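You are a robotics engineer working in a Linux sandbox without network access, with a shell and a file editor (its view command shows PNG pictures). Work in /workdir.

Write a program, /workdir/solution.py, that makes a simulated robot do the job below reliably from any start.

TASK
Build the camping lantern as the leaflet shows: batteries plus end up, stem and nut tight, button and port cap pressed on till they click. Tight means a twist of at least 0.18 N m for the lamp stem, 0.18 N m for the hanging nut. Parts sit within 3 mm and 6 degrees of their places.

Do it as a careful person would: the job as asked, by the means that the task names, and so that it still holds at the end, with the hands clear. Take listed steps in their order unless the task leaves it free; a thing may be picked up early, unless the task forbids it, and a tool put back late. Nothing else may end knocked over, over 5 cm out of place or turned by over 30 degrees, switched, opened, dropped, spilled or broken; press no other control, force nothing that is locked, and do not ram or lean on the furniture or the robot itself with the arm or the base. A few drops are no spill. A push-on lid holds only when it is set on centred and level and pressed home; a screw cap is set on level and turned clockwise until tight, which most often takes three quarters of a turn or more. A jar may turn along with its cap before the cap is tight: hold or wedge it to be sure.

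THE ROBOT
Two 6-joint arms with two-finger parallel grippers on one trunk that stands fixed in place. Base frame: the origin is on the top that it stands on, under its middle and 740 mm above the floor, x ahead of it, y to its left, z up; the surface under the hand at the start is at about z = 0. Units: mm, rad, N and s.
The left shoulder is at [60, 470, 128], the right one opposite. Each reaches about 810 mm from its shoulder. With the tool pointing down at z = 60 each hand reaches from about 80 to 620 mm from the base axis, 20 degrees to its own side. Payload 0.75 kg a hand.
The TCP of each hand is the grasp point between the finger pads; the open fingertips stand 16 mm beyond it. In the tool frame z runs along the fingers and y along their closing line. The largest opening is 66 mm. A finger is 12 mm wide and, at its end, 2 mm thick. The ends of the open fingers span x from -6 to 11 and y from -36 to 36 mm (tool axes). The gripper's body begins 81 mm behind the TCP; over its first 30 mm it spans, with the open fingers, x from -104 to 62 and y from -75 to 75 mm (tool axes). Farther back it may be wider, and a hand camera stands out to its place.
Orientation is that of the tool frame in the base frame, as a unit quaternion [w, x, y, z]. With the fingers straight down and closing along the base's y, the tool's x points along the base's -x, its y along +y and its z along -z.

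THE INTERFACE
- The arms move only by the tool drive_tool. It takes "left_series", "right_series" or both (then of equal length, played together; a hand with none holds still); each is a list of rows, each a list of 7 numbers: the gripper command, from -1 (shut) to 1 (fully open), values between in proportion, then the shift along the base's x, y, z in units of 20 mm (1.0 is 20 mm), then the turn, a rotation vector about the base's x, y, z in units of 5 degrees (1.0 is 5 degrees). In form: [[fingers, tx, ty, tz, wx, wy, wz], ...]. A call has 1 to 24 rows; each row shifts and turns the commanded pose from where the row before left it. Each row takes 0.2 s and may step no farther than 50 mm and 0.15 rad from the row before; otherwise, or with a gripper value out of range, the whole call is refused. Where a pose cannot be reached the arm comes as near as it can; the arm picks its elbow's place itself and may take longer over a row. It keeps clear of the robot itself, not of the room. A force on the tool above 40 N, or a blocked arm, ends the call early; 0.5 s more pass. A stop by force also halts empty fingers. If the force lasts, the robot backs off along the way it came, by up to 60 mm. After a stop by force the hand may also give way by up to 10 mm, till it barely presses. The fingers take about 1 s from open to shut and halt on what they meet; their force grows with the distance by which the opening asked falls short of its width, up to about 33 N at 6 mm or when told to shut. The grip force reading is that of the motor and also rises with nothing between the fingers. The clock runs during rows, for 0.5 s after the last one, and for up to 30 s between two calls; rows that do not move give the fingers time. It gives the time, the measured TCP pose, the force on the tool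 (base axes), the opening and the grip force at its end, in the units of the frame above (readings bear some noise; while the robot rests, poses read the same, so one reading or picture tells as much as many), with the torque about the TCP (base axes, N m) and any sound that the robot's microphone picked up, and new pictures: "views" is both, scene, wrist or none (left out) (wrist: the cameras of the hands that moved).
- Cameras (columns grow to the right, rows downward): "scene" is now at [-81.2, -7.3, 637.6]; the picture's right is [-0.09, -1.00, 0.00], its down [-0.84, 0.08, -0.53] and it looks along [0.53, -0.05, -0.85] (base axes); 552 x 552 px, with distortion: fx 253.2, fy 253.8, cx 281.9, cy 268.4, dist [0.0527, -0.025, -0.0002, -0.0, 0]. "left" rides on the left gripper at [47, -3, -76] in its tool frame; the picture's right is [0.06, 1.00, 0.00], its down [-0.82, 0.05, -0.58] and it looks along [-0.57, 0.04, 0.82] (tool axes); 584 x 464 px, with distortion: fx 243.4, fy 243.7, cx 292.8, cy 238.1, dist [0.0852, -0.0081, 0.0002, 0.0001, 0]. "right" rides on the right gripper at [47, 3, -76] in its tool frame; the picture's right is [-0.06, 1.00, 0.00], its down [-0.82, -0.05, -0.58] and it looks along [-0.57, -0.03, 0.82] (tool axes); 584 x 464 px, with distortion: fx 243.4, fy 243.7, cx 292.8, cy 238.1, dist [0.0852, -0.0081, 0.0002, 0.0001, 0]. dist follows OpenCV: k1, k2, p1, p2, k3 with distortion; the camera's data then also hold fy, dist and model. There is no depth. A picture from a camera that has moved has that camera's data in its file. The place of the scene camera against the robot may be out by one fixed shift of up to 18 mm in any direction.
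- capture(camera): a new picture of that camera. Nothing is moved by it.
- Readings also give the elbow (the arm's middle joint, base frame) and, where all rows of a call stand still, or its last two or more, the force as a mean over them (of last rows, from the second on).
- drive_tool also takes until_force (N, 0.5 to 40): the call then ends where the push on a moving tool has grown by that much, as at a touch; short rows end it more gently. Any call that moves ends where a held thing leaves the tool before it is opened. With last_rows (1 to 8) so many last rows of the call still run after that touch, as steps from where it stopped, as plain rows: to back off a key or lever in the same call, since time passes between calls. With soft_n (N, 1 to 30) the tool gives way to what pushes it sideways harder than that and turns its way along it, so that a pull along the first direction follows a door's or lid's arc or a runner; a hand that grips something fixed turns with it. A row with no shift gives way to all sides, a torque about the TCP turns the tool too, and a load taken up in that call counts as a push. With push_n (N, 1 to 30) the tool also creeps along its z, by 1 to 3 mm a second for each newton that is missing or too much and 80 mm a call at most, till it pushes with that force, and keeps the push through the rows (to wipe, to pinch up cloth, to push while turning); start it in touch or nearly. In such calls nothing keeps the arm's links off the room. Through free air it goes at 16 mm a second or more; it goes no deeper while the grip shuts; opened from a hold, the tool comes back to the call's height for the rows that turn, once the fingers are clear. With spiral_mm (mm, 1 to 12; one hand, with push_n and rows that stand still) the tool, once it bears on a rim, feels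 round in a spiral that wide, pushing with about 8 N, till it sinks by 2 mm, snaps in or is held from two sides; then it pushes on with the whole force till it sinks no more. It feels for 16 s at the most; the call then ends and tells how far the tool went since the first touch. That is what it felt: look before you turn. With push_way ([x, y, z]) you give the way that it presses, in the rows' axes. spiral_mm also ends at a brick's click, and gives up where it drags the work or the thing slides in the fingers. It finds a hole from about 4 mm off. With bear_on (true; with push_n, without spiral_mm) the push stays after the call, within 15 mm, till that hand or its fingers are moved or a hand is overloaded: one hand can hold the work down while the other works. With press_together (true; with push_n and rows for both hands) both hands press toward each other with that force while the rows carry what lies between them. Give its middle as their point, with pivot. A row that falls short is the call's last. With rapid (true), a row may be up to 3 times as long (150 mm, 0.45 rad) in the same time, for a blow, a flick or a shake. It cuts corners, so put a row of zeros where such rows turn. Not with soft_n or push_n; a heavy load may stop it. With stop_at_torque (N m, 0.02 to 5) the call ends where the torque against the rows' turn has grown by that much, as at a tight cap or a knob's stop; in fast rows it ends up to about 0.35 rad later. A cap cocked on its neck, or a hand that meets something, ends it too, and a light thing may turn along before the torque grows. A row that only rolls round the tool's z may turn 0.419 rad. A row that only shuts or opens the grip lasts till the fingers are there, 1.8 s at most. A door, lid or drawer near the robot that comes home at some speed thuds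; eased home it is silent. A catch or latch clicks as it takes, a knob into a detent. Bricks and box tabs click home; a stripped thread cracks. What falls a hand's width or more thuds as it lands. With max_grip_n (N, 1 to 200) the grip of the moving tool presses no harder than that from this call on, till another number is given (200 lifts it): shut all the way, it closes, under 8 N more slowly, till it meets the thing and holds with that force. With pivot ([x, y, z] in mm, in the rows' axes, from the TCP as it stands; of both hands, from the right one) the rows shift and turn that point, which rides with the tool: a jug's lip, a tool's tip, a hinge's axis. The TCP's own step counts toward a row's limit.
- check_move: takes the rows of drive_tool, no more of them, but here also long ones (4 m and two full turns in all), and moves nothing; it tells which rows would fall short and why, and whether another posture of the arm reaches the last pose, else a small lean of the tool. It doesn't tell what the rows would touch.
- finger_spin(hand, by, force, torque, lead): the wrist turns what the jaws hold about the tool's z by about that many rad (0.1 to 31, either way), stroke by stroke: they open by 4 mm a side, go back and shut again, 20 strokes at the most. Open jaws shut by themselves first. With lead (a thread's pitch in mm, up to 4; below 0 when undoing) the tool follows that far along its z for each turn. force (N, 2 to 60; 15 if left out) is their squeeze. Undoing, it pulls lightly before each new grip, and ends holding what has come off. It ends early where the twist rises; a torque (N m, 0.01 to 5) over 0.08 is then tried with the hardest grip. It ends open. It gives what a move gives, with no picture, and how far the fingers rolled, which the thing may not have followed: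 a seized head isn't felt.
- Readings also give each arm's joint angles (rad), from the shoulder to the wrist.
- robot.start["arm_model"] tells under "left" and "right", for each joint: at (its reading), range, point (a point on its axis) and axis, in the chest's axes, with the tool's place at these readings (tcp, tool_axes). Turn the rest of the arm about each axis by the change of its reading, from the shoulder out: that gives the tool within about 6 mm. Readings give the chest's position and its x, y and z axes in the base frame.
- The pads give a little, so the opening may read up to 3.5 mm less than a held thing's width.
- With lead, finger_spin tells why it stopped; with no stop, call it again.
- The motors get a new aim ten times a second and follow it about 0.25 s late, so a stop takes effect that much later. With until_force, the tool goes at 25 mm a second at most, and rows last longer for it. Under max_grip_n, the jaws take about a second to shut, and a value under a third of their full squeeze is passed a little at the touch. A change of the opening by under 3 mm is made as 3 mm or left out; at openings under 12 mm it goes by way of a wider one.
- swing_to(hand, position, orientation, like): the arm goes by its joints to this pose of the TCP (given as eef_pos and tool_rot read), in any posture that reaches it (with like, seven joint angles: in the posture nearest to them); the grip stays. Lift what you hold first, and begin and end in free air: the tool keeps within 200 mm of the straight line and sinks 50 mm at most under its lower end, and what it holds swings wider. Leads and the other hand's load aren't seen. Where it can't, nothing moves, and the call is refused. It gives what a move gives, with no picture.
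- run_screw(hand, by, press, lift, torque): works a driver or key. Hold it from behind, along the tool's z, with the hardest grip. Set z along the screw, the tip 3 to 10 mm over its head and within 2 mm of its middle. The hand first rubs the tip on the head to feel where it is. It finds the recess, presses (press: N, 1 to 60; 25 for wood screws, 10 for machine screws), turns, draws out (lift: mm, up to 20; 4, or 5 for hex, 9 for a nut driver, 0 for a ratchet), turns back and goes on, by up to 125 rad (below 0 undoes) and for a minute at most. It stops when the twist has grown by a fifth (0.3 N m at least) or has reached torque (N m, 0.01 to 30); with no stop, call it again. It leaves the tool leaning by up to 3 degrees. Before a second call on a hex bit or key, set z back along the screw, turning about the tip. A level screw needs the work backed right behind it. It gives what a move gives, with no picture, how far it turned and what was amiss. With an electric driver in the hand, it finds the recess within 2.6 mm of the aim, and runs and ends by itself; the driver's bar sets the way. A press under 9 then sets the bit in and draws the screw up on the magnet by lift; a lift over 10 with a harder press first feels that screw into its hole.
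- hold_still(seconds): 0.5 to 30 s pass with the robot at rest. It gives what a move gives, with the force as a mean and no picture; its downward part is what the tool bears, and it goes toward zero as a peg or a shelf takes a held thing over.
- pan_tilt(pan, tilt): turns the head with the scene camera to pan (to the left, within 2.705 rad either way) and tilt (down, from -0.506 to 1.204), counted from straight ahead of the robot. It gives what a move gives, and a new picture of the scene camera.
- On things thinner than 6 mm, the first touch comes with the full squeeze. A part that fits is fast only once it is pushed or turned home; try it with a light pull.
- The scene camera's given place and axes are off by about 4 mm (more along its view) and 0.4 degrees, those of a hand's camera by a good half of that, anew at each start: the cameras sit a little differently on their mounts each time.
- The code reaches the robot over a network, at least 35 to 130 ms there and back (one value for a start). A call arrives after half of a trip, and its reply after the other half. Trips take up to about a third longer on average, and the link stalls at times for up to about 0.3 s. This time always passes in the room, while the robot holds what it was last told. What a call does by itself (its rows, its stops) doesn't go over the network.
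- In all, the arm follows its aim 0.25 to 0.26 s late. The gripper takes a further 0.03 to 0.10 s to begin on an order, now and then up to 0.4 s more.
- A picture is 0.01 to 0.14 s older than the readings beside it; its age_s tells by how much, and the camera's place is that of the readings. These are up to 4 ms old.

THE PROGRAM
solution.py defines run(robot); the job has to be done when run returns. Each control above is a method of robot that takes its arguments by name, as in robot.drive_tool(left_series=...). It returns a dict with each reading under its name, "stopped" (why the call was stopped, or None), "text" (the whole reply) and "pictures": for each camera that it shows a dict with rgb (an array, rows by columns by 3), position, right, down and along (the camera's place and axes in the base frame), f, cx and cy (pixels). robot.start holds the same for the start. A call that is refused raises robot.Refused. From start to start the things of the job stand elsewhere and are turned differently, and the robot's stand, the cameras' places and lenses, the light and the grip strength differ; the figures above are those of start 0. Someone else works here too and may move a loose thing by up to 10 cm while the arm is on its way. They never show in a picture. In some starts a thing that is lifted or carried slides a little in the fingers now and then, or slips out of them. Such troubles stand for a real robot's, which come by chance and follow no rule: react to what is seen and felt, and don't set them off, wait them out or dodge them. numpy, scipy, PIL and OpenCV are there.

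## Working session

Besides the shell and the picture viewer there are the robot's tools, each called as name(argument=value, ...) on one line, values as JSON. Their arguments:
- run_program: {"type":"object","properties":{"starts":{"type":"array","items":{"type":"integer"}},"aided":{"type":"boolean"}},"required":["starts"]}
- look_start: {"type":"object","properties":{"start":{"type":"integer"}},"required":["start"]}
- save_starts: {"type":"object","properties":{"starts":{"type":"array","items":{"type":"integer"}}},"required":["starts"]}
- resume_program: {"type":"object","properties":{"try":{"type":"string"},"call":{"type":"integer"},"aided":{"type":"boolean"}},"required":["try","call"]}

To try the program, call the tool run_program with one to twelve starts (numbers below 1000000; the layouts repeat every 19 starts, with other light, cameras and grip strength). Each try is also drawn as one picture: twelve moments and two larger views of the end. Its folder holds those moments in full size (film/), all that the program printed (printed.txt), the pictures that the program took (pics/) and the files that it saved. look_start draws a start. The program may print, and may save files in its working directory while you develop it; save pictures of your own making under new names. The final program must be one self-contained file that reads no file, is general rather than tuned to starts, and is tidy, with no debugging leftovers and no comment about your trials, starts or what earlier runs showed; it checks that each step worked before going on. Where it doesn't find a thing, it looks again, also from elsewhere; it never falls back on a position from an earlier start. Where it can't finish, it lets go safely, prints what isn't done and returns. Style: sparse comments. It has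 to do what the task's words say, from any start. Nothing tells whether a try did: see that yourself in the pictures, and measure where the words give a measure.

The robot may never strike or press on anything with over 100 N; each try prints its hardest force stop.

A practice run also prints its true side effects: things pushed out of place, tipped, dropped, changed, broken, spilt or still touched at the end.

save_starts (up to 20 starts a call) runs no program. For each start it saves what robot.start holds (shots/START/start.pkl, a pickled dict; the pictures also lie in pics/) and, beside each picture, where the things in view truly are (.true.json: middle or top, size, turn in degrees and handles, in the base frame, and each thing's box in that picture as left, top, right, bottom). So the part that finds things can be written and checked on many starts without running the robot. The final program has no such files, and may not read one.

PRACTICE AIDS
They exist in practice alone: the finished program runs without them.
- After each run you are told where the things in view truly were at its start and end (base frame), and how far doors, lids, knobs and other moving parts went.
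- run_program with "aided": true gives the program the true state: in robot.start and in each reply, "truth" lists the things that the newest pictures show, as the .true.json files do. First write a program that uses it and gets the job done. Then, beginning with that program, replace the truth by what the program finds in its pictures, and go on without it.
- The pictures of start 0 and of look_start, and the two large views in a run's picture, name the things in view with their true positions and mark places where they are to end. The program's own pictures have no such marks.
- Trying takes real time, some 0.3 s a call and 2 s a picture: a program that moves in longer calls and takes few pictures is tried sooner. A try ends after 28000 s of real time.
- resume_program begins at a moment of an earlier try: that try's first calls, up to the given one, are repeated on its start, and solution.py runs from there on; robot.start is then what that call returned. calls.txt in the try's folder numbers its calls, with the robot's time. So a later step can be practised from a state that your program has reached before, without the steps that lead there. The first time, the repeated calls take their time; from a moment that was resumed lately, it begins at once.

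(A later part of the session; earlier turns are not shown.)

View /workdir/v/z.png

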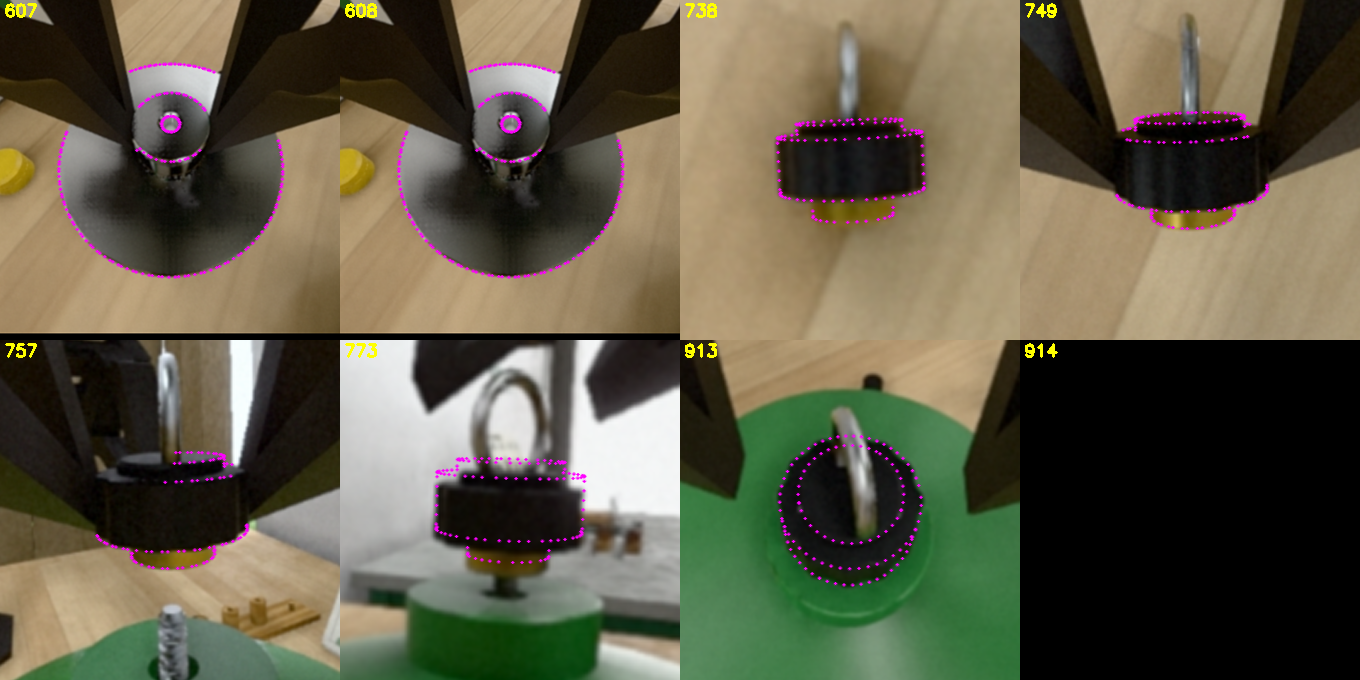

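```bash
cd /workdir; ls; ls src dev; wc -l src/*.py
```

```text
build.py
dev
pics
runs
shots
solution.py
src
start0
v
dev:
__pycache__
ba.py
ba004.pkl
dbg.py
devjob.py
ecc.py
ed.py
g.py
geo0.py
gl.py
jd.py
k0.py
lag.py
lantern.py
lg.py
mv.py
see.py
sheet.py
sol_full.py
surv.py
survall.py
v0.py

src:
a_geom.py
b_shapes.py
c_vision.py
d_world.py
e_arm.py
f_job.py
g_skills.py
h_build.py
  119 src/a_geom.py
  172 src/b_shapes.py
  145 src/c_vision.py
  278 src/d_world.py
  293 src/e_arm.py
  138 src/f_job.py
  157 src/g_skills.py
  246 src/h_build.py
 1548 total
```

```bash
cd /workdir; cat src/a_geom.py src/b_shapes.py
```

```text
"""Builds the camping lantern with two arms, guided by the scene and hand cameras.

One Kalman filter holds the errors of the arms and cameras and the pose of every part; each picture
refines it by fitting the parts' outlines. Lengths are in mm, angles in rad.
"""
import contextlib
import copy
import itertools

import cv2
import numpy as np
from numpy.linalg import inv, norm
from scipy.spatial import cKDTree
from scipy.spatial.transform import Rotation

X, Y, Z = np.eye(3)
PI = np.pi
DEG = PI / 180


class Trouble(Exception):
    """A step cannot be done as things stand."""


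# ---------------------------------------------------------------- geometry

def rot(w):
    return cv2.Rodrigues(np.asarray(w, float))[0]


def rotvec(R):
    return Rotation.from_matrix(R).as_rotvec()


def frame(p=(0, 0, 0), R=np.eye(3)):
    T = np.eye(4)
    T[:3, :3], T[:3, 3] = R, p
    return T


def upright(x, y, z=0, yaw=0):
    return frame((x, y, z), rot(Z * yaw))


def shifted(T, d):
    return frame(T[:3, 3] + d, T[:3, :3])


def nudge(d):
    return frame(d[:3], rot(d[3:]))


def carry(T, points):
    return np.asarray(points, float) @ T[:3, :3].T + T[:3, 3]


def adjoint(T):
    R = T[:3, :3]
    return np.block([[R, np.cross(T[:3, 3], R.T).T], [np.zeros((3, 3)), R]])


def unit(v):
    return v / (norm(v, axis=-1, keepdims=True) + 1e-9)


def bearing(v):
    return np.arctan2(v[1], v[0])


def level(angle):
    return np.stack([np.cos(angle), np.sin(angle), 0 * angle], -1)


def wrap(angle):
    return (angle + PI) % (2 * PI) - PI


def lean(T):
    return np.arccos(np.clip(T[2, 2], -1, 1))


def heading(azimuth, pitch=0):
    """Tool axes: fingers down, camera looking towards azimuth, fingers swung that way by pitch."""
    return rot(Z * azimuth) @ rot(-Y * pitch) @ np.diag([-1.0, 1, -1])


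# ---------------------------------------------------------------- kinematics

FLANGE = np.array([[0, 0, 1.0], [0, 1, 0], [-1, 0, 0]])
UPPER_ARM, CRANK, FOREARM, HAND = 305.94, 0.1974, 300, 200
JOINT_MIN = np.array([-3.0, -1.75, 0.42, -2.6, 0.2, -2.95])
JOINT_MAX = np.array([3.0, 1.18, 2.8, 2.6, 2.15, 2.95])


def forward(shoulder, q):
    """The tool frame, and the axis and a point of each joint."""
    waist = rot(Z * q[0])
    elbow = shoulder + waist @ rot(Y * (q[1] + CRANK)) @ Z * UPPER_ARM
    fore = waist @ rot(Y * (q[1] + q[2] - PI / 2))
    wrist = elbow + fore[:, 0] * FOREARM
    bent = fore @ rot(X * q[3]) @ rot(Y * q[4])
    tool = frame(wrist + HAND * bent[:, 0], bent @ rot(X * q[5]) @ FLANGE)
    axes = np.array([Z, waist[:, 1], waist[:, 1], fore[:, 0], bent[:, 1], bent[:, 0]])
    return tool, axes, np.array([shoulder, shoulder, elbow, wrist, wrist, wrist])


def inverse(shoulder, T, strict=True):
    """Joint angles for a tool frame; if strict, None outside the comfortable range."""
    w = T[:3, 3] - HAND * T[:3, 2] - shoulder
    d = norm(w)
    rise = np.arccos(np.clip((UPPER_ARM ** 2 + d * d - FOREARM ** 2) / (2 * UPPER_ARM * d), -1, 1))
    bend = np.arccos(np.clip((UPPER_ARM ** 2 + FOREARM ** 2 - d * d) / (2 * UPPER_ARM * FOREARM), -1, 1))
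    q = [bearing(w), np.arccos(w[2] / d) - rise - CRANK, PI - bend + CRANK]
    L = (rot(Z * q[0]) @ rot(Y * (q[1] + q[2] - PI / 2))).T @ T[:3, :3] @ FLANGE.T
    q = np.array(q + [np.arctan2(L[1, 0], -L[2, 0]), np.arccos(np.clip(L[0, 0], -1, 1)),
                      np.arctan2(L[0, 1], L[0, 2])])
    return None if strict and ((q < JOINT_MIN) | (q > JOINT_MAX)).any() else q


# ---------------------------------------------------------------- shapes

def circle(r, z, x=0, y=0, n=None):
    """Points and tangents of a level circle; with a negative radius it runs clockwise."""
    n = n or max(48, int(2 * PI * abs(r)))
    a = np.arange(n) * 2 * PI / n
    return level(a) * r + (x, y, z), level(a + PI / 2)


def segment(a, b):
    a, b = np.array(a, float), np.array(b, float)
    f = np.arange(1.5, norm(b - a) - 1)[:, None]
    return a + f * unit(b - a), unit(b - a) + 0 * f


def corners(box):
    return np.array(list(itertools.product(*np.reshape(box, (3, 2)))), float)


def box_edges(box):
    return [segment(a, b) for a, b in itertools.combinations(corners(box), 2) if (a != b).sum() == 1]


def turned(*profile, x=0, y=0):
    """The cones (x, y, r0, z0, r1, z1) of a solid of revolution given by points (r, z)."""
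    return [(x, y, *a, *b) for a, b in zip(profile, profile[1:]) if b[1] > a[1]]


def grid(xs, ys, zs):
    return np.array(list(itertools.product(xs, ys, zs)), float)


def box_cloud(boxes):
    return np.vstack([grid(*[np.linspace(a, b, int(2 + (b - a) / 15)) for a, b in box]) for box in boxes])


class Shape:
    """Solids, the sharp edges that a camera sees on them, and points of known colour."""

    def __init__(self, cones=(), boxes=(), edges=(), skin=(), belly=()):
        self.cones = np.array(cones, float).reshape(-1, 6)
        self.boxes = np.array(boxes, float).reshape(-1, 3, 2)
        self.edge, self.tangent = map(np.vstack, zip(*edges))
        self.skin = dict(skin)
        self.belly = belly  # radius, height and half-axis of the outer and inner bulge of a glass
        cloud = [circle(np.interp(z, (z0, z1), (r0, r1)), z, x, y, int(4 + max(r0, r1) / 2))[0]
                 for x, y, r0, z0, r1, z1 in self.cones for z in np.linspace(z0, z1, int(2 + (z1 - z0) / 15))]
        self.cloud = np.vstack(cloud + [box_cloud([box]) for box in self.boxes])
        self.middle = (self.cloud.min(0) + self.cloud.max(0)) / 2
        self.span = norm(self.cloud - self.middle, axis=1).max()
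        self.radius, self.height = norm(self.cloud[:, :2], axis=1).max(), self.cloud[:, 2].max()

    def outline(self, eye, step):
        """Points and tangents of the edges and of the silhouette, about step apart."""
        keep = np.diff(np.arange(len(self.edge) + 1) // max(step, 1)) > 0
        points, tangents = [self.edge[keep]], [self.tangent[keep]]
        for x, y, r0, z0, r1, z1 in self.cones:
            slope, d = (r1 - r0) / (z1 - z0), eye - (x, y, z0)
            c = (r0 + slope * d[2]) / (norm(d[:2]) + 1e-6)
            n = int((z1 - z0) * norm(d[:2]) / norm(d) / step + 0.5)
            if abs(c) < 0.95 and n and not (self.belly and slope):
                for side in (1, -1):
                    out, h = level(bearing(d) + side * np.arccos(c)), (np.arange(n)[:, None] + 0.5) / n * (z1 - z0)
                    points.append((x, y, z0) + out * (r0 + slope * h) + Z * h)
                    tangents.append(side * unit(out * slope + Z) + 0 * h)
        for r, z, half in self.belly[int(norm(eye) > 400):]:
            d = (eye - Z * z) / (r, r, half)
            across = unit(np.cross(d, Z + 1e-3 * X))
            axes = np.array([across, np.cross(unit(d), across), unit(d)]) * (r, r, half)
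            p, t = circle(np.sqrt(max(1 - 1 / (d @ d), 0)), 1 / norm(d), n=int(2 * PI * r / step))
            keep = abs(p @ axes[:, 2]) < 0.6 * half
            points.append(p[keep] @ axes + Z * z)
            tangents.append(unit(t[keep] @ axes))
        return np.vstack(points), np.vstack(tangents)

    def hides(self, points, eye, margin):
        """Which points the solids, grown by margin, hide from the eye."""
        hidden = np.zeros(len(points), bool)
        p, d = points[:, None], (eye - points)[:, None] + 1e-6
        if len(self.boxes):
            a, b = (self.boxes[..., 0] - margin - p) / d, (self.boxes[..., 1] + margin - p) / d
            hidden |= (np.minimum(a, b).max(2).clip(0) < np.maximum(a, b).min(2).clip(max=1)).any(1)
        if len(self.cones):
            x, y, r0, z0, r1, z1 = self.cones.T
            a, b = (z0 - margin - p[..., 2]) / d[..., 2], (z1 + margin - p[..., 2]) / d[..., 2]
            first, last = np.minimum(a, b).clip(0), np.maximum(a, b).clip(max=1)
            slope = (r1 - r0) / (z1 - z0)
            u, v, r, dr = p[..., 0] - x, p[..., 1] - y, r0 + margin + slope * (p[..., 2] - z0), slope * d[..., 2]
            A = d[..., 0] ** 2 + d[..., 1] ** 2 - dr ** 2
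            B = u * d[..., 0] + v * d[..., 1] - r * dr
            s = np.array([first, last, np.clip(-B / A, first, last)])
            hidden |= ((first < last) & ((A * s * s + 2 * B * s + u * u + v * v - r * r).min(0) < 0)).any(1)
        return hidden


def hoops(*circles):
    return np.vstack([circle(r, z, n=16)[0] for r, z in circles])


def cylinder(r, h, colour):
    return Shape(turned((r, 0), (r, h)), edges=[circle(r, 0), circle(r, h)],
                 skin={colour: hoops((r, 0.3 * h), (r, 0.7 * h), (0.5 * r, h))})


DECK = 40
WELLS = 29 * level(np.arange(4) * PI / 2)[:, :2]
ROD_HOLES = 54.2 * level(np.arange(4) * PI / 2 + PI / 4)[:, :2]
PINS = {'button': (-18.5, -84.6), 'cap': (18.5, -84.6)}
SOCKETS = [(-56 - 42.7 * i, 0) for i in range(4)]
RACK_BOARD = (-204.5, 25, -25, 25, 0, 8)
LEAFLET = (0, 2, -211, 211, 0, 300)


def base_shape():
    rim, tangent = circle(63.8, DECK)
    free = (abs(rim[:, 0]) > 38) | (rim[:, 1] > 0)
    console = [(-37, -53), (-37, -103), (37, -103), (37, -53)]
    edges = [(rim[free], tangent[free]), (rim[free] - Z * (DECK - 0.5), tangent[free])]
    edges += [segment((*a, z), (*b, z)) for a, b in zip(console, console[1:]) for z in (0.5, DECK)]
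    edges += [segment((*a, 0.5), (*a, DECK)) for a in console[1:3]]
    edges += [circle(13.4, DECK, *w) for w in WELLS] + [circle(3.3, DECK, *h) for h in ROD_HOLES]
    top = np.vstack([hoops((46, DECK), (60, DECK), (63.8, 20)), grid((-30, -8, 8, 30), (-66, -76, -97), [DECK])])
    return Shape(turned((63.8, 0.5), (63.8, DECK)) + turned((4, DECK), (4, 100)), [(-37, 37, -103, -50, 0.5, DECK)],
                 edges, {'green': top})


def rack_shape(filled=()):
    """The rack, with the stem and rods that stand at the filled places."""
    cones = [(x, y, 10, 8, 10, 35) for x, y in SOCKETS] + [(x, y, 3, 35, 3, 168) for x, y in filled if x]
    skin = {'brown': grid(np.linspace(-198, 18, 12), (-17, 17), [8])}
    if (0, 0) in filled:
        cones += turned((12.5, 8), (12.5, 88), (3, 88), (3, 144))
        skin['white'] = hoops((12.5, 20), (12.5, 45), (12.5, 70))
    return Shape(cones, [RACK_BOARD], box_edges(RACK_BOARD) + [circle(10, 35, *s) for s in SOCKETS], skin)


SHAPES = {
    'leaflet': Shape(boxes=[LEAFLET], edges=[segment((0, y, 0), (0, y, 150)) for y in (-211, 211)]
                     + [segment((0, -211, 0), (0, 211, 0))],
                     skin={'grey': grid([0], np.linspace(-200, 200, 20), [10]),
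                           'wood': grid([0], (-240, -225, 225, 240), np.linspace(5, 45, 5))}),
    'base': base_shape(),
    'hood': Shape(turned((64, 0), (64, 14), (22, 26), (22, 40)),
                  edges=[circle(64, 0), circle(64, 14), circle(22, 40), circle(4.5, 40)],
                  skin={'green': hoops((58, 16), (40, 21), (12, 40))}),
    'cover': Shape(turned((47.9, 0), (47.9, 27), (24.8, 27), (24.8, 45)),
                   edges=[circle(47.9, 0), circle(47.9, 27), circle(24.8, 45), circle(4.4, 45)],
                   skin={'green': hoops((48, 12), (40, 27), (15, 45))}),
    'reflector': Shape(turned((24, 0), (24, 6), (44.8, 6), (44.8, 9.2), (14.6, 9.2), (14.6, 23.4)),
                       edges=[circle(44.8, 9.2), circle(14.6, 23.4), circle(3.4, 23.4)],
                       skin={'grey': hoops((39, 9.2), (28, 9.2))}),
    'rack': rack_shape(),
    'stem': Shape(turned((12.5, 0), (12.5, 79.6), (2.8, 79.6), (2.8, 136)), edges=[circle(12.5, 79.6), circle(2.8, 136)],
                  skin={'white': hoops((12.5, 30), (12.5, 50), (12.5, 70), (8, 79.6))}),
    'rod': Shape(turned((2.9, 0), (2.9, 160)), edges=[circle(2.9, 0), circle(2.9, 160)]),
    'diffuser': Shape(turned((18, 0), (18, 73.5)), edges=[circle(18, 0), circle(18, 73.5), circle(14, 73.5)],
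                      skin={'white': hoops((18, 20), (18, 45), (18, 65), (16, 73.5))}),
    'battery': Shape(turned((13, 0), (13, 48)), edges=[circle(13, 0), circle(13, 48)],
                     skin={'blue': hoops((13, 16), (13, 28), (13, 40)), 'grey': hoops((8, 48))}),
    'seal': Shape(turned((30.2, 0), (30.2, 7.6)), edges=[circle(30.2, 0), circle(30.2, 7.6), circle(25.5, 7.6)],
                  skin={'red': hoops((27.8, 7.6), (30.2, 4))}),
    'button': cylinder(12.5, 15.5, 'yellow'),
    'nut': Shape(turned((9.2, 0), (9.2, 5.7), (16.4, 5.7), (16.4, 18.4), (12, 18.4), (12, 21.3)),
                 edges=[circle(9.2, 0), circle(16.4, 5.7), circle(16.4, 18.4), circle(12, 21.3)],
                 skin={'black': hoops((16.4, 9), (16.4, 15), (13, 5.7), (14, 18.4)), 'yellow': hoops((9.2, 2), (6.5, 0))}),
    'cap': cylinder(9, 13.5, 'black'),
    'globe': Shape(turned((28, 0), (28, 14), (39, 29), (44.5, 50), (39, 71), (28, 86), (28, 100)),
                   edges=[circle(28.1, 100), circle(-25, 100)], belly=[(43.7, 50, 41), (40.6, 50, 39)],
                   skin={'pale': hoops((36, 50), (30, 40), (30, 60))}),
}
```

```bash
cd /workdir; cat src/e_arm.py src/f_job.py
```

```text
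# ---------------------------------------------------------------- arms

SLACK = np.array([0.15, 0.25, 0.25, 0.25, 0.3, 0.25]) * DEG
SAG = np.array([0, 0.8, 0.8, 1, 1, 0]) * DEG
FINGER_EDGES = [((-4.08, 0.8, 8.24), (-23.22, 6.12, -44.62)), ((7.6, 0.07, 15.94), (2.22, -0.02, 15.76)),
                ((16.87, 20.51, -25.96), (9.66, 4.68, 10.17))]
FINGER_HULL = np.array([(-4, 0.8, 8), (2, 0, 16), (7.6, 0, 16), (9.7, 4.7, 10), (-32, 8, -68), (-32, 40, -68),
                        (22, 31, -50), (22, 8, -58)])
MIRROR = np.array([1, -1, 1])
FINGER_BOXES = np.array([(-5, 10, 0, 6, 6, 16), (-10, 14, 1, 13, -8, 6), (-17, 18, 2, 21, -27, -8),
                         (-27, 23, 4, 32, -81, -27)], float).reshape(-1, 3, 2)
HAND_BOXES = np.array([(-22, 18, -76, 76, -108, -81), (-45, 15, -22, 22, -140, -85), (-130, -45, -25, 25, -140, -96),
                       (15, 62, -14, 14, -102, -72), (-42, 42, -42, 42, -235, -140)], float).reshape(-1, 3, 2)
FIXTURES = [hoops((52, 0), (52, 20), (52, 40)), np.vstack([hoops((34, z)) - X * z / 3 for z in range(0, 400, 20)])] + [
    hoops(*circles) + (x, y, 0) for y in (-470, 470)
    for x, *circles in ((60, (110, 0), (110, 15)), (60, (75, 40), (75, 70), (75, 100)), (-80, (65, 0), (65, 75)))]
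PLAY = np.array([0.11, 0.21, 0.13, 0.1, 0.17, 0.1]) * DEG
STILL = np.array([0.05, 0.15, 0.1, 0.15, 0.15, 0.4]) * DEG
FINE = np.array([0.4, 0.4, 0.7, 0.4 * DEG, 0.4 * DEG, 0.8 * DEG])
PAD = np.array([2.5, 0, 8])  # the middle of a grip in the tool frame
TIP = np.array([8.5, 0, 16])


def hand_boxes(width):
    finger = FINGER_BOXES + Y[:, None] * width / 2
    return np.vstack([finger, np.sort(finger * MIRROR[:, None]), HAND_BOXES])


HAND_CLOUD = box_cloud(hand_boxes(60))
LINK_CLOUD = corners((-24, 24) * 3)


class Limb(Node):
    """Where an arm's tool truly is: the read joint angles plus lasting and passing errors."""

    def __init__(self, state, name, start):
        self.state, self.name, self.q = state, name, None
        self.shoulder = np.array([60, 470 if name == 'left' else -470, 128.0])
        self.offset, self.sag, self.slack = state.add(np.full(6, 2 * DEG)), state.add(SAG), state.add(SLACK)
        self.read(start)
        lens = inv(self.reading) @ camera_frame(start['pictures'][name])
        self.camera = Camera(state, self, lens, np.array([2.5, 2.5, 2.5, 0.3 * DEG, 0.3 * DEG, 0.3 * DEG]))

    def read(self, reply):
        w, x, y, z = reply[self.name + '_tool_rot']
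        self.reading = frame(reply[self.name + '_eef_pos'], Rotation.from_quat([x, y, z, w]).as_matrix())
        q = inverse(self.shoulder, self.reading, strict=False)
        if self.q is not None:
            self.state.fade(self.slack, SLACK, np.exp(-norm(q - self.q) / 2))
        self.q, self.width = q, reply[self.name + '_width']
        tool, axes, points = forward(self.shoulder, q)
        self.lever = np.cross(carry(tool, -100 * Z) - points, axes)[:, 2] / 300

    @property
    def error(self):
        return self.state.x[self.offset] + self.state.x[self.sag] * self.lever + self.state.x[self.slack]

    def pose(self):
        return forward(self.shoulder, self.q + self.error)[0]

    def gain(self):
        _, axes, points = forward(self.shoulder, self.q + self.error)
        G = np.zeros((6, len(self.state.x)))
        G[:, self.offset] = G[:, self.slack] = np.hstack([np.cross(points, axes), axes]).T
        G[:, self.sag] = G[:, self.offset] * self.lever
        return G

    def cloud(self, q):
        """Points all over the arm at true joint angles q."""
        tool, _, joints = forward(self.shoulder, q)
        links = [p + LINK_CLOUD for a, b in (joints[1:3], joints[2:4]) for p in np.linspace(a, b, 10)]
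        return np.vstack(links + [carry(tool, HAND_CLOUD)])

    def pieces(self):
        """Point sets whose hulls make up the arm."""
        tool, _, joints = forward(self.shoulder, self.q + self.error)
        ball = corners((-28, 28) * 3)
        links = [np.vstack([a + (b - a) * f + ball for f in (t, t + 0.25)])
                 for a, b in (joints[1:3], joints[2:4]) for t in (0, 0.25, 0.5, 0.75)]
        finger = FINGER_HULL + Y * self.width / 2
        return [carry(tool, p) for p in (finger, finger * MIRROR, *map(corners, HAND_BOXES))] + links

    def mask(self, view):
        for points in self.pieces()[:2 if view.camera is self.camera else None]:
            view.cover(points, 2)

    def fit_fingers(self, view):
        """Find how the camera sits on the hand from the edges of the open fingers."""
        p, t = (np.vstack(v)[::2] for v in zip(*[segment(a, b) for a, b in FINGER_EDGES]))
        p = p + Y * self.width / 2
        points = carry(self.pose(), np.vstack([p, p * MIRROR]))
        tangents = np.vstack([t, -t * MIRROR]) @ self.pose()[:3, :3].T
        state, start = self.state, self.state.x.copy()
        G = self.gain() - self.camera.gain()
        S = G @ state.P @ G.T
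        for reach in (20, 16, 12, 9, 6, 4, 3, 3):
            uv, normals = view.trace(points, tangents)
            target, weight = view.edges(uv, -normals, reach, from_dark=True)
            miss, J = ((target - uv) * normals).sum(1), view.motion(points, normals)
            Jw = J.T * weight * view.shows(points) / (1 + (miss / (0.25 * reach)) ** 2)
            blend = inv(np.eye(6) + Jw @ J @ S)
            state.x = start + state.P @ G.T @ blend @ Jw @ (miss + J @ G @ (state.x - start))
        good = np.mean((weight * (abs(miss) < 1))[view.shows(points)]) > 0.6
        if good:
            state.P = state.P - state.P @ G.T @ blend @ Jw @ J @ G @ state.P
        else:
            state.x = start
        return good


def between(A, B, f):
    return frame(A[:3, 3] + f * (B[:3, 3] - A[:3, 3]), rot(f * rotvec(B[:3, :3] @ A[:3, :3].T)) @ A[:3, :3])


def apart(A, B):
    return norm(B[:3, 3] - A[:3, 3]), norm(rotvec(B[:3, :3] @ A[:3, :3].T))


def tool_at(point, azimuth, pitch=0):
    R = heading(azimuth, pitch)
    return frame(point - R @ PAD, R)


class Arm(Limb):
    """An arm that moves to true poses, round whatever stands in its way."""

    def __init__(self, job, name):
        super().__init__(job.world.state, name, job.robot.start)
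        self.job, self.lag, self.jaws, self.load = job, np.zeros(6), 1.0, None

    def joints(self, T):
        return inverse(self.shoulder, T)

    def outward(self, point):
        return bearing(point - self.shoulder)

    def play(self, q, way):
        """How far friction makes each joint trail its aim when it turns that way."""
        reach = norm((forward(self.shoulder, q)[2][3] - self.shoulder)[:2])
        return np.where(way > 0, PLAY, -PLAY - np.array([0, 0.002 * reach - 0.25, 0.33, 0, 0, 0]) * DEG)

    def drive(self, path, rest=1, **options):
        """Take the joints through these readings, aiming past each by what friction holds back."""
        q, aim, rows = self.q, forward(self.shoulder, self.q + self.lag)[0], []
        start, moving = self.q, np.ptp([q, *path], axis=0) > STILL
        for goal in path:
            self.lag = np.where(moving, self.play(goal, goal - q), self.lag)
            q, last, aim = goal, aim, forward(self.shoulder, goal + self.lag)[0]
            distance, angle = apart(last, aim)
            n = int(max(distance / 48, angle / 0.145)) + 1
            step = np.r_[(aim - last)[:3, 3] / 20, rotvec(aim[:3, :3] @ last[:3, :3].T) / (5 * DEG)] / n
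            rows += [[self.jaws, *step.tolist()]] * n
        rows += [[self.jaws] + [0] * 6] * rest
        for i in range(0, len(rows), 24):
            reply = self.job.call('drive_tool', **{self.name + '_series': rows[i:i + 24]}, **options)
            if reply['stopped']:
                break
        stuck = np.clip(self.lag + q - self.q, self.play(q, -PLAY), PLAY)
        self.lag = np.where(abs(self.q - start) > 0.08 * DEG, self.lag, stuck)
        if reply['stopped'] and 'push_n' not in options:
            self.lag = np.zeros(6)
            raise Trouble(f"the {self.name} arm {reply['stopped']}")
        return reply

    def line(self, T, step=20, **options):
        """Move straight to a true tool pose."""
        start = self.pose()
        distance, angle = apart(start, T)
        n = int(max(distance, angle * 250) / step) + 3
        return self.drive([inverse(self.shoulder, between(start, T, (i + 1) / n), False) - self.error
                           for i in range(n)], **options)

    def correct(self, point, shift, R):
        """Shift a point of the tool a little and turn it towards R, if possible without reversing shoulder or elbow."""
        now, axes, joints = forward(self.shoulder, self.q + self.error)
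        J = (np.hstack([np.cross(axes, carry(now, point) - joints), axes]) / FINE).T
        wanted, options = np.r_[shift, 0.7 * rotvec(R @ now[:3, :3].T)] / FINE, []
        for free in itertools.product((0, 1), repeat=2):
            A = J * (1, *free, 1, 1, 1)
            step = np.linalg.solve(A.T @ A + np.eye(6) / (1.5 * DEG) ** 2, A.T @ wanted)
            options.append((wanted @ (wanted - A @ step) + 3 * (step * self.lag < 0)[1:3].sum(), step))
        step = min(options, key=lambda option: option[0])[1]
        return self.drive([self.q + step * f for f in (1 / 3, 2 / 3, 1)])

    def settle(self, T, point=PAD, within=0.6):
        """Correct until the given point of the tool is where T puts it."""
        for leeway in np.arange(1, 3, 0.15):
            miss = carry(T, point) - carry(self.pose(), point)
            if norm(miss * (1, 1, 0.5)) < within * leeway and apart(self.pose(), T)[1] < 1.3 * DEG * leeway:
                break
            self.correct(point, 0.7 * miss, T[:3, :3])

    def feed(self, T, point, step, give=7):
        """Lower a point of the tool to where T puts it, keeping it in line. False if something stops it short."""
        strain, target = 0, carry(T, point)
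        while (miss := target - carry(self.pose(), point))[2] < -0.5 and strain <= give:
            down = np.clip(-miss[2], 1.5, 2.5 if strain else step)
            self.correct(point, np.r_[0.65 * miss[:2], -down], T[:3, :3])
            sunk = (target - miss - carry(self.pose(), point))[2]
            strain = 0 if sunk > 0.4 * down and strain < 5 else strain + down - sunk
        if strain > 3:
            self.job.call('drive_tool', **{self.name + '_series': [[self.jaws, 0, 0, strain / 20, 0, 0, 0]]})
        return strain <= give

    def push(self, force, **options):
        """Press down with a force, then ease off. Returns what was heard."""
        reply = self.drive([], rest=4 if options else 10, push_n=force, push_way=[0, 0, -1], **options)
        self.drive([], rest=8, push_n=1, push_way=[0, 0, -1])
        return str(reply.get('heard'))

    def shift(self, by):
        self.line(shifted(self.pose(), by))

    def set_jaws(self, width, force=200):
        self.jaws = float(np.clip(width / 33 - 1, -1, 1))
        return self.drive([], rest=4 if force > 8 else 9, max_grip_n=force)

    def obstacles(self, ignore=(), alone=False):
        clouds = [carry(t.pose(), t.shape.cloud) for t in self.job.world.things
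                  if t.known and t not in ignore and not (self.load and self.load in (t, t.parent))]
        other = [arm.cloud(arm.q + arm.error) for arm in self.job.arms if arm is not self and not alone]
        return np.vstack(clouds + FIXTURES + other + [self.job.wall()])

    def clearance(self, q, cloud, width, under_way=False):
        """The least gap between the arm at true joint angles q and the cloud or the table."""
        tool, _, joints = forward(self.shoulder, q)
        boxes = hand_boxes(width)
        local = carry(inv(tool), cloud)
        local = local[norm(local + 70 * Z, axis=1) < 230][:, None]
        gaps = [norm(np.maximum(boxes[..., 0] - local, local - boxes[..., 1]).clip(0), axis=2).min(initial=60)]
        lowest = np.minimum(boxes[..., 0] * tool[2, :3], boxes[..., 1] * tool[2, :3]).sum(1) + tool[2, 3]
        gaps.append(lowest[0 if under_way else 8:].min() - 5)
        high = cloud[cloud[:, 2] > 105]
        for a, b in (joints[1:3], joints[2:4]):
            along = np.clip((high - a) @ (b - a) / 300 ** 2, 0, 1)[:, None]
            gaps.append(norm(high - a - along * (b - a), axis=1).min() - 35)
        if under_way and self.load:
            shape, T = self.load.shape, tool @ self.load.relative()
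            x, y, z = carry(inv(T), cloud).T
            gaps.append(np.hypot((np.hypot(x, y) - shape.radius).clip(0), np.maximum(-z, z - shape.height).clip(0)).min())
            gaps.append(carry(T, shape.cloud)[:, 2].min())
        return min(gaps)

    def sweep(self, *stops):
        """Joint angles at short steps along straight lines in joint space."""
        path = []
        for a, b in zip(stops, stops[1:]):
            n = int(max(norm((b - a)[:3] * (500, 500, 400)) / 30, abs(b - a).max() / 0.11)) + 1
            path += [a + (b - a) * (i + 1) / n for i in range(n)]
        return path

    def raised(self, q, height):
        """The posture with the tool at this height, drawn in as far as the reach demands."""
        T = forward(self.shoulder, q)[0]
        for inward in range(0, 300, 20):
            up = self.joints(shifted(T, Z * max(height - T[2, 3], 0) - level(q[0]) * inward))
            if up is not None:
                return up
        return q

    def travel(self, T):
        """Move to a pose in free air."""
        start, goal, cloud = self.q + self.error, self.joints(T), self.obstacles()
        if goal is None:
            raise Trouble('a pose is out of reach')

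        def gap(q):
            return self.clearance(q, cloud, self.width, True)
        for rise in (20, 40, 60, 80) if gap(start) < 4 else ():
            if gap(start := self.raised(start, self.at[2] + rise)) > 4:
                break
        wanted = min(25, 0.8 * gap(start), 0.8 * gap(goal))
        heights = (0, 120, 170, 220, 270, 320, 370)
        plans = [(self.raised(start, h), self.raised(goal, h)) for h in heights]
        random = np.random.default_rng(0)
        plans += [(a, np.clip((a + b) / 2 + random.normal(0, 1, 6) * (0.3, 0.3, 0.3, 0, 0.2, 0.7), JOINT_MIN, JOINT_MAX), b)
                  for _ in range(8) for a, b in plans[1:]]
        best, chosen = 2, None
        for stops in plans:
            path, least = self.sweep(start, *stops, goal), np.inf
            for q in path:
                least = min(least, gap(q))
                if least <= best:
                    break
            if least > best:
                best, chosen = least, path
            if best >= wanted and chosen:
                break
        if chosen is None:
            raise Trouble('no free way for the ' + self.name + ' arm')
        self.drive([q - self.error for q in self.sweep(self.q + self.error, start)[:-1] + chosen])


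# ---------------------------------------------------------------- looking

KINDS = ['leaflet', 'base', 'hood', 'cover', 'rack', 'stem', *['rod'] * 4, 'reflector', 'diffuser', *['battery'] * 4, 'seal',
         'nut', 'button', 'cap', 'globe']
JOSTLE = np.array([1, 1, 0, 0, 0, DEG])
SLIDE = np.array([0.5, 0.1, 1, 0.005, 0.02, 0.01])


class Lookout:
    """The robot with its cameras, and what it knows of the table."""

    def __init__(self, robot):
        self.robot, self.world, self.pan = robot, World(), None
        self.arms = [Arm(self, name) for name in ('left', 'right')]
        self.scene = Camera(self.world.state, None, camera_frame(robot.start['pictures']['scene']),
                            np.array([10, 10, 10, 0.5 * DEG, 0.5 * DEG, 0.5 * DEG]))
        self.things = [self.world.add(kind) for kind in KINDS]
        self.base, self.rack = self.one('base'), self.one('rack')
        for thing, place in zip(self.every('stem') + self.every('rod'), [(0, 0)] + SOCKETS):
            thing.put(self.rack, upright(*place, RACK_BOARD[5]), np.zeros(6))
            thing.found = True

    def every(self, kind):
        return [t for t in self.things if t.kind == kind]

    def one(self, kind):
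        return self.every(kind)[0]

    def other(self, arm):
        return self.arms[arm is self.arms[0]]

    def wall(self):
        leaflet = self.one('leaflet')
        T = upright(*leaflet.at, bearing(leaflet.pose()[:3, 0])) if leaflet.known else upright(480, 0)
        return carry(T, grid([215], range(-800, 800, 30), range(0, 450, 30)))

    def call(self, name, **arguments):
        reply = getattr(self.robot, name)(**arguments)
        if 'left_eef_pos' in reply:
            for arm in self.arms:
                arm.read(reply)
        for arm in self.arms:
            if arm.load and arm.width < 0.5 * arm.held_width:
                arm.held_width, arm.lag = 0, np.zeros(6)
                raise Trouble(f'the {arm.load.kind} slipped in the fingers')
        return reply

    def picture(self, arm=None):
        """A new view from an arm's camera or from the scene camera."""
        name = arm.name if arm else 'scene'
        view = View(self.call('capture', camera=name)['pictures'][name], arm.camera if arm else self.scene)
        for a in self.arms:
            a.mask(view)
        if not arm:
            for points in FIXTURES:
                view.cover(points, 3)
        return view

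    def turn_head(self, pan):
        if pan != self.pan:
            T = camera_frame(self.call('pan_tilt', pan=pan, tilt=1.05)['pictures']['scene'])
            self.scene.local, self.scene.pivot, self.pan = T, frame(T[:3, 3]), pan
            self.world.state.loosen(self.scene.index, np.array([2, 2, 2, 0.2 * DEG, 0.2 * DEG, 0.2 * DEG]))

    def park(self, arm):
        side = np.sign(arm.shoulder[1])
        T = tool_at(arm.shoulder * (1, 1, 0) + (250, 30 * side, 290), 0.12 * side)
        if apart(arm.pose(), T)[0] > 40:
            arm.travel(T)

    def look(self, arm=None, first=None):
        """Take a picture and follow every thing in it. Returns the view and, by thing, whether it was seen."""
        view, seen = self.picture(arm), {}
        if arm and arm.load:
            self.world.state.loosen(arm.load.index, SLIDE * (1 + 2 * (arm.load.kind == 'seal')))
        for thing in sorted(self.things, key=lambda t: (t.kind == 'globe', t is not first)):
            if thing.known and not (thing.fitted and thing.shape.belly) and (not arm or norm(thing.middle - arm.camera.at) < 420):
                seen[thing] = self.world.fit(view, thing)
        return view, seen

    def find_rack(self, view, near, within):
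        """The rack is told from the rods and stem that it still holds."""
        held = [t for t in self.things if t.parent is self.rack]
        self.rack.shape = rack_shape([tuple(t.local[:2, 3]) for t in held])
        found = self.world.search(view, self.rack, standing('rack'), near, within)
        self.rack.shape = SHAPES['rack']
        for thing in held:
            tilt = 0.015 * (thing.kind == 'rod')
            thing.put(self.rack, thing.local, np.array([1.5, 1.5, 0, tilt, tilt, 0]))
        return found

    def find(self, view, thing, within=np.inf):
        near = thing.middle
        if thing is self.rack:
            return self.find_rack(view, near, within)
        ways = [lying(thing.kind)] * (thing.kind == 'nut') + [standing(thing.kind)]
        return bool(thing.shape.skin) and any(self.world.search(view, thing, w, near, within) for w in ways)

    def follow(self, arm, thing):
        """Make sure that the hand camera sees the thing where it is thought to be."""
        self.world.state.loosen((thing.parent or thing).index, 2 * JOSTLE * (1, 1, 0, 0, 0, 0.3))
        view, seen = self.look(arm, thing)
        if not seen.get(thing):
            lost = thing.parent if thing.parent and not seen.get(thing.parent) else thing
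            was, lost.found = lost.at, False
            if not self.find(view, lost, 170) or norm(lost.at - was) > 12:
                raise Trouble(f'the {thing.kind} is not where it was')

    def glance(self):
        """Check the loose things with the scene camera, and look for those that have gone."""
        for thing in self.things:
            self.world.state.loosen(thing.index, 0.5 * JOSTLE * (not thing.parent))
        view, seen = self.look()
        for thing in self.things:
            if not thing.found:
                self.find(view, thing)
            elif not thing.parent and seen.get(thing) is False:
                thing.found = False
                self.find(view, thing, 140)
                thing.found = True

    def survey(self):
        """Clear the arms away and look over the table, turning the head for whatever is missing."""
        for arm in sorted(self.arms, key=lambda arm: -arm.at[2]) * 2:
            with contextlib.suppress(Trouble):
                self.park(arm)
        for pan in (0, 0.45, -0.45):
            self.turn_head(pan)
            self.glance()
            if all(thing.known for thing in self.things):
                break

    def wake(self):
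        for arm in self.arms:
            arm.fit_fingers(View(self.robot.start['pictures'][arm.name], arm.camera))
            arm.shift(Z * max(0, 270 - arm.at[2]))
```

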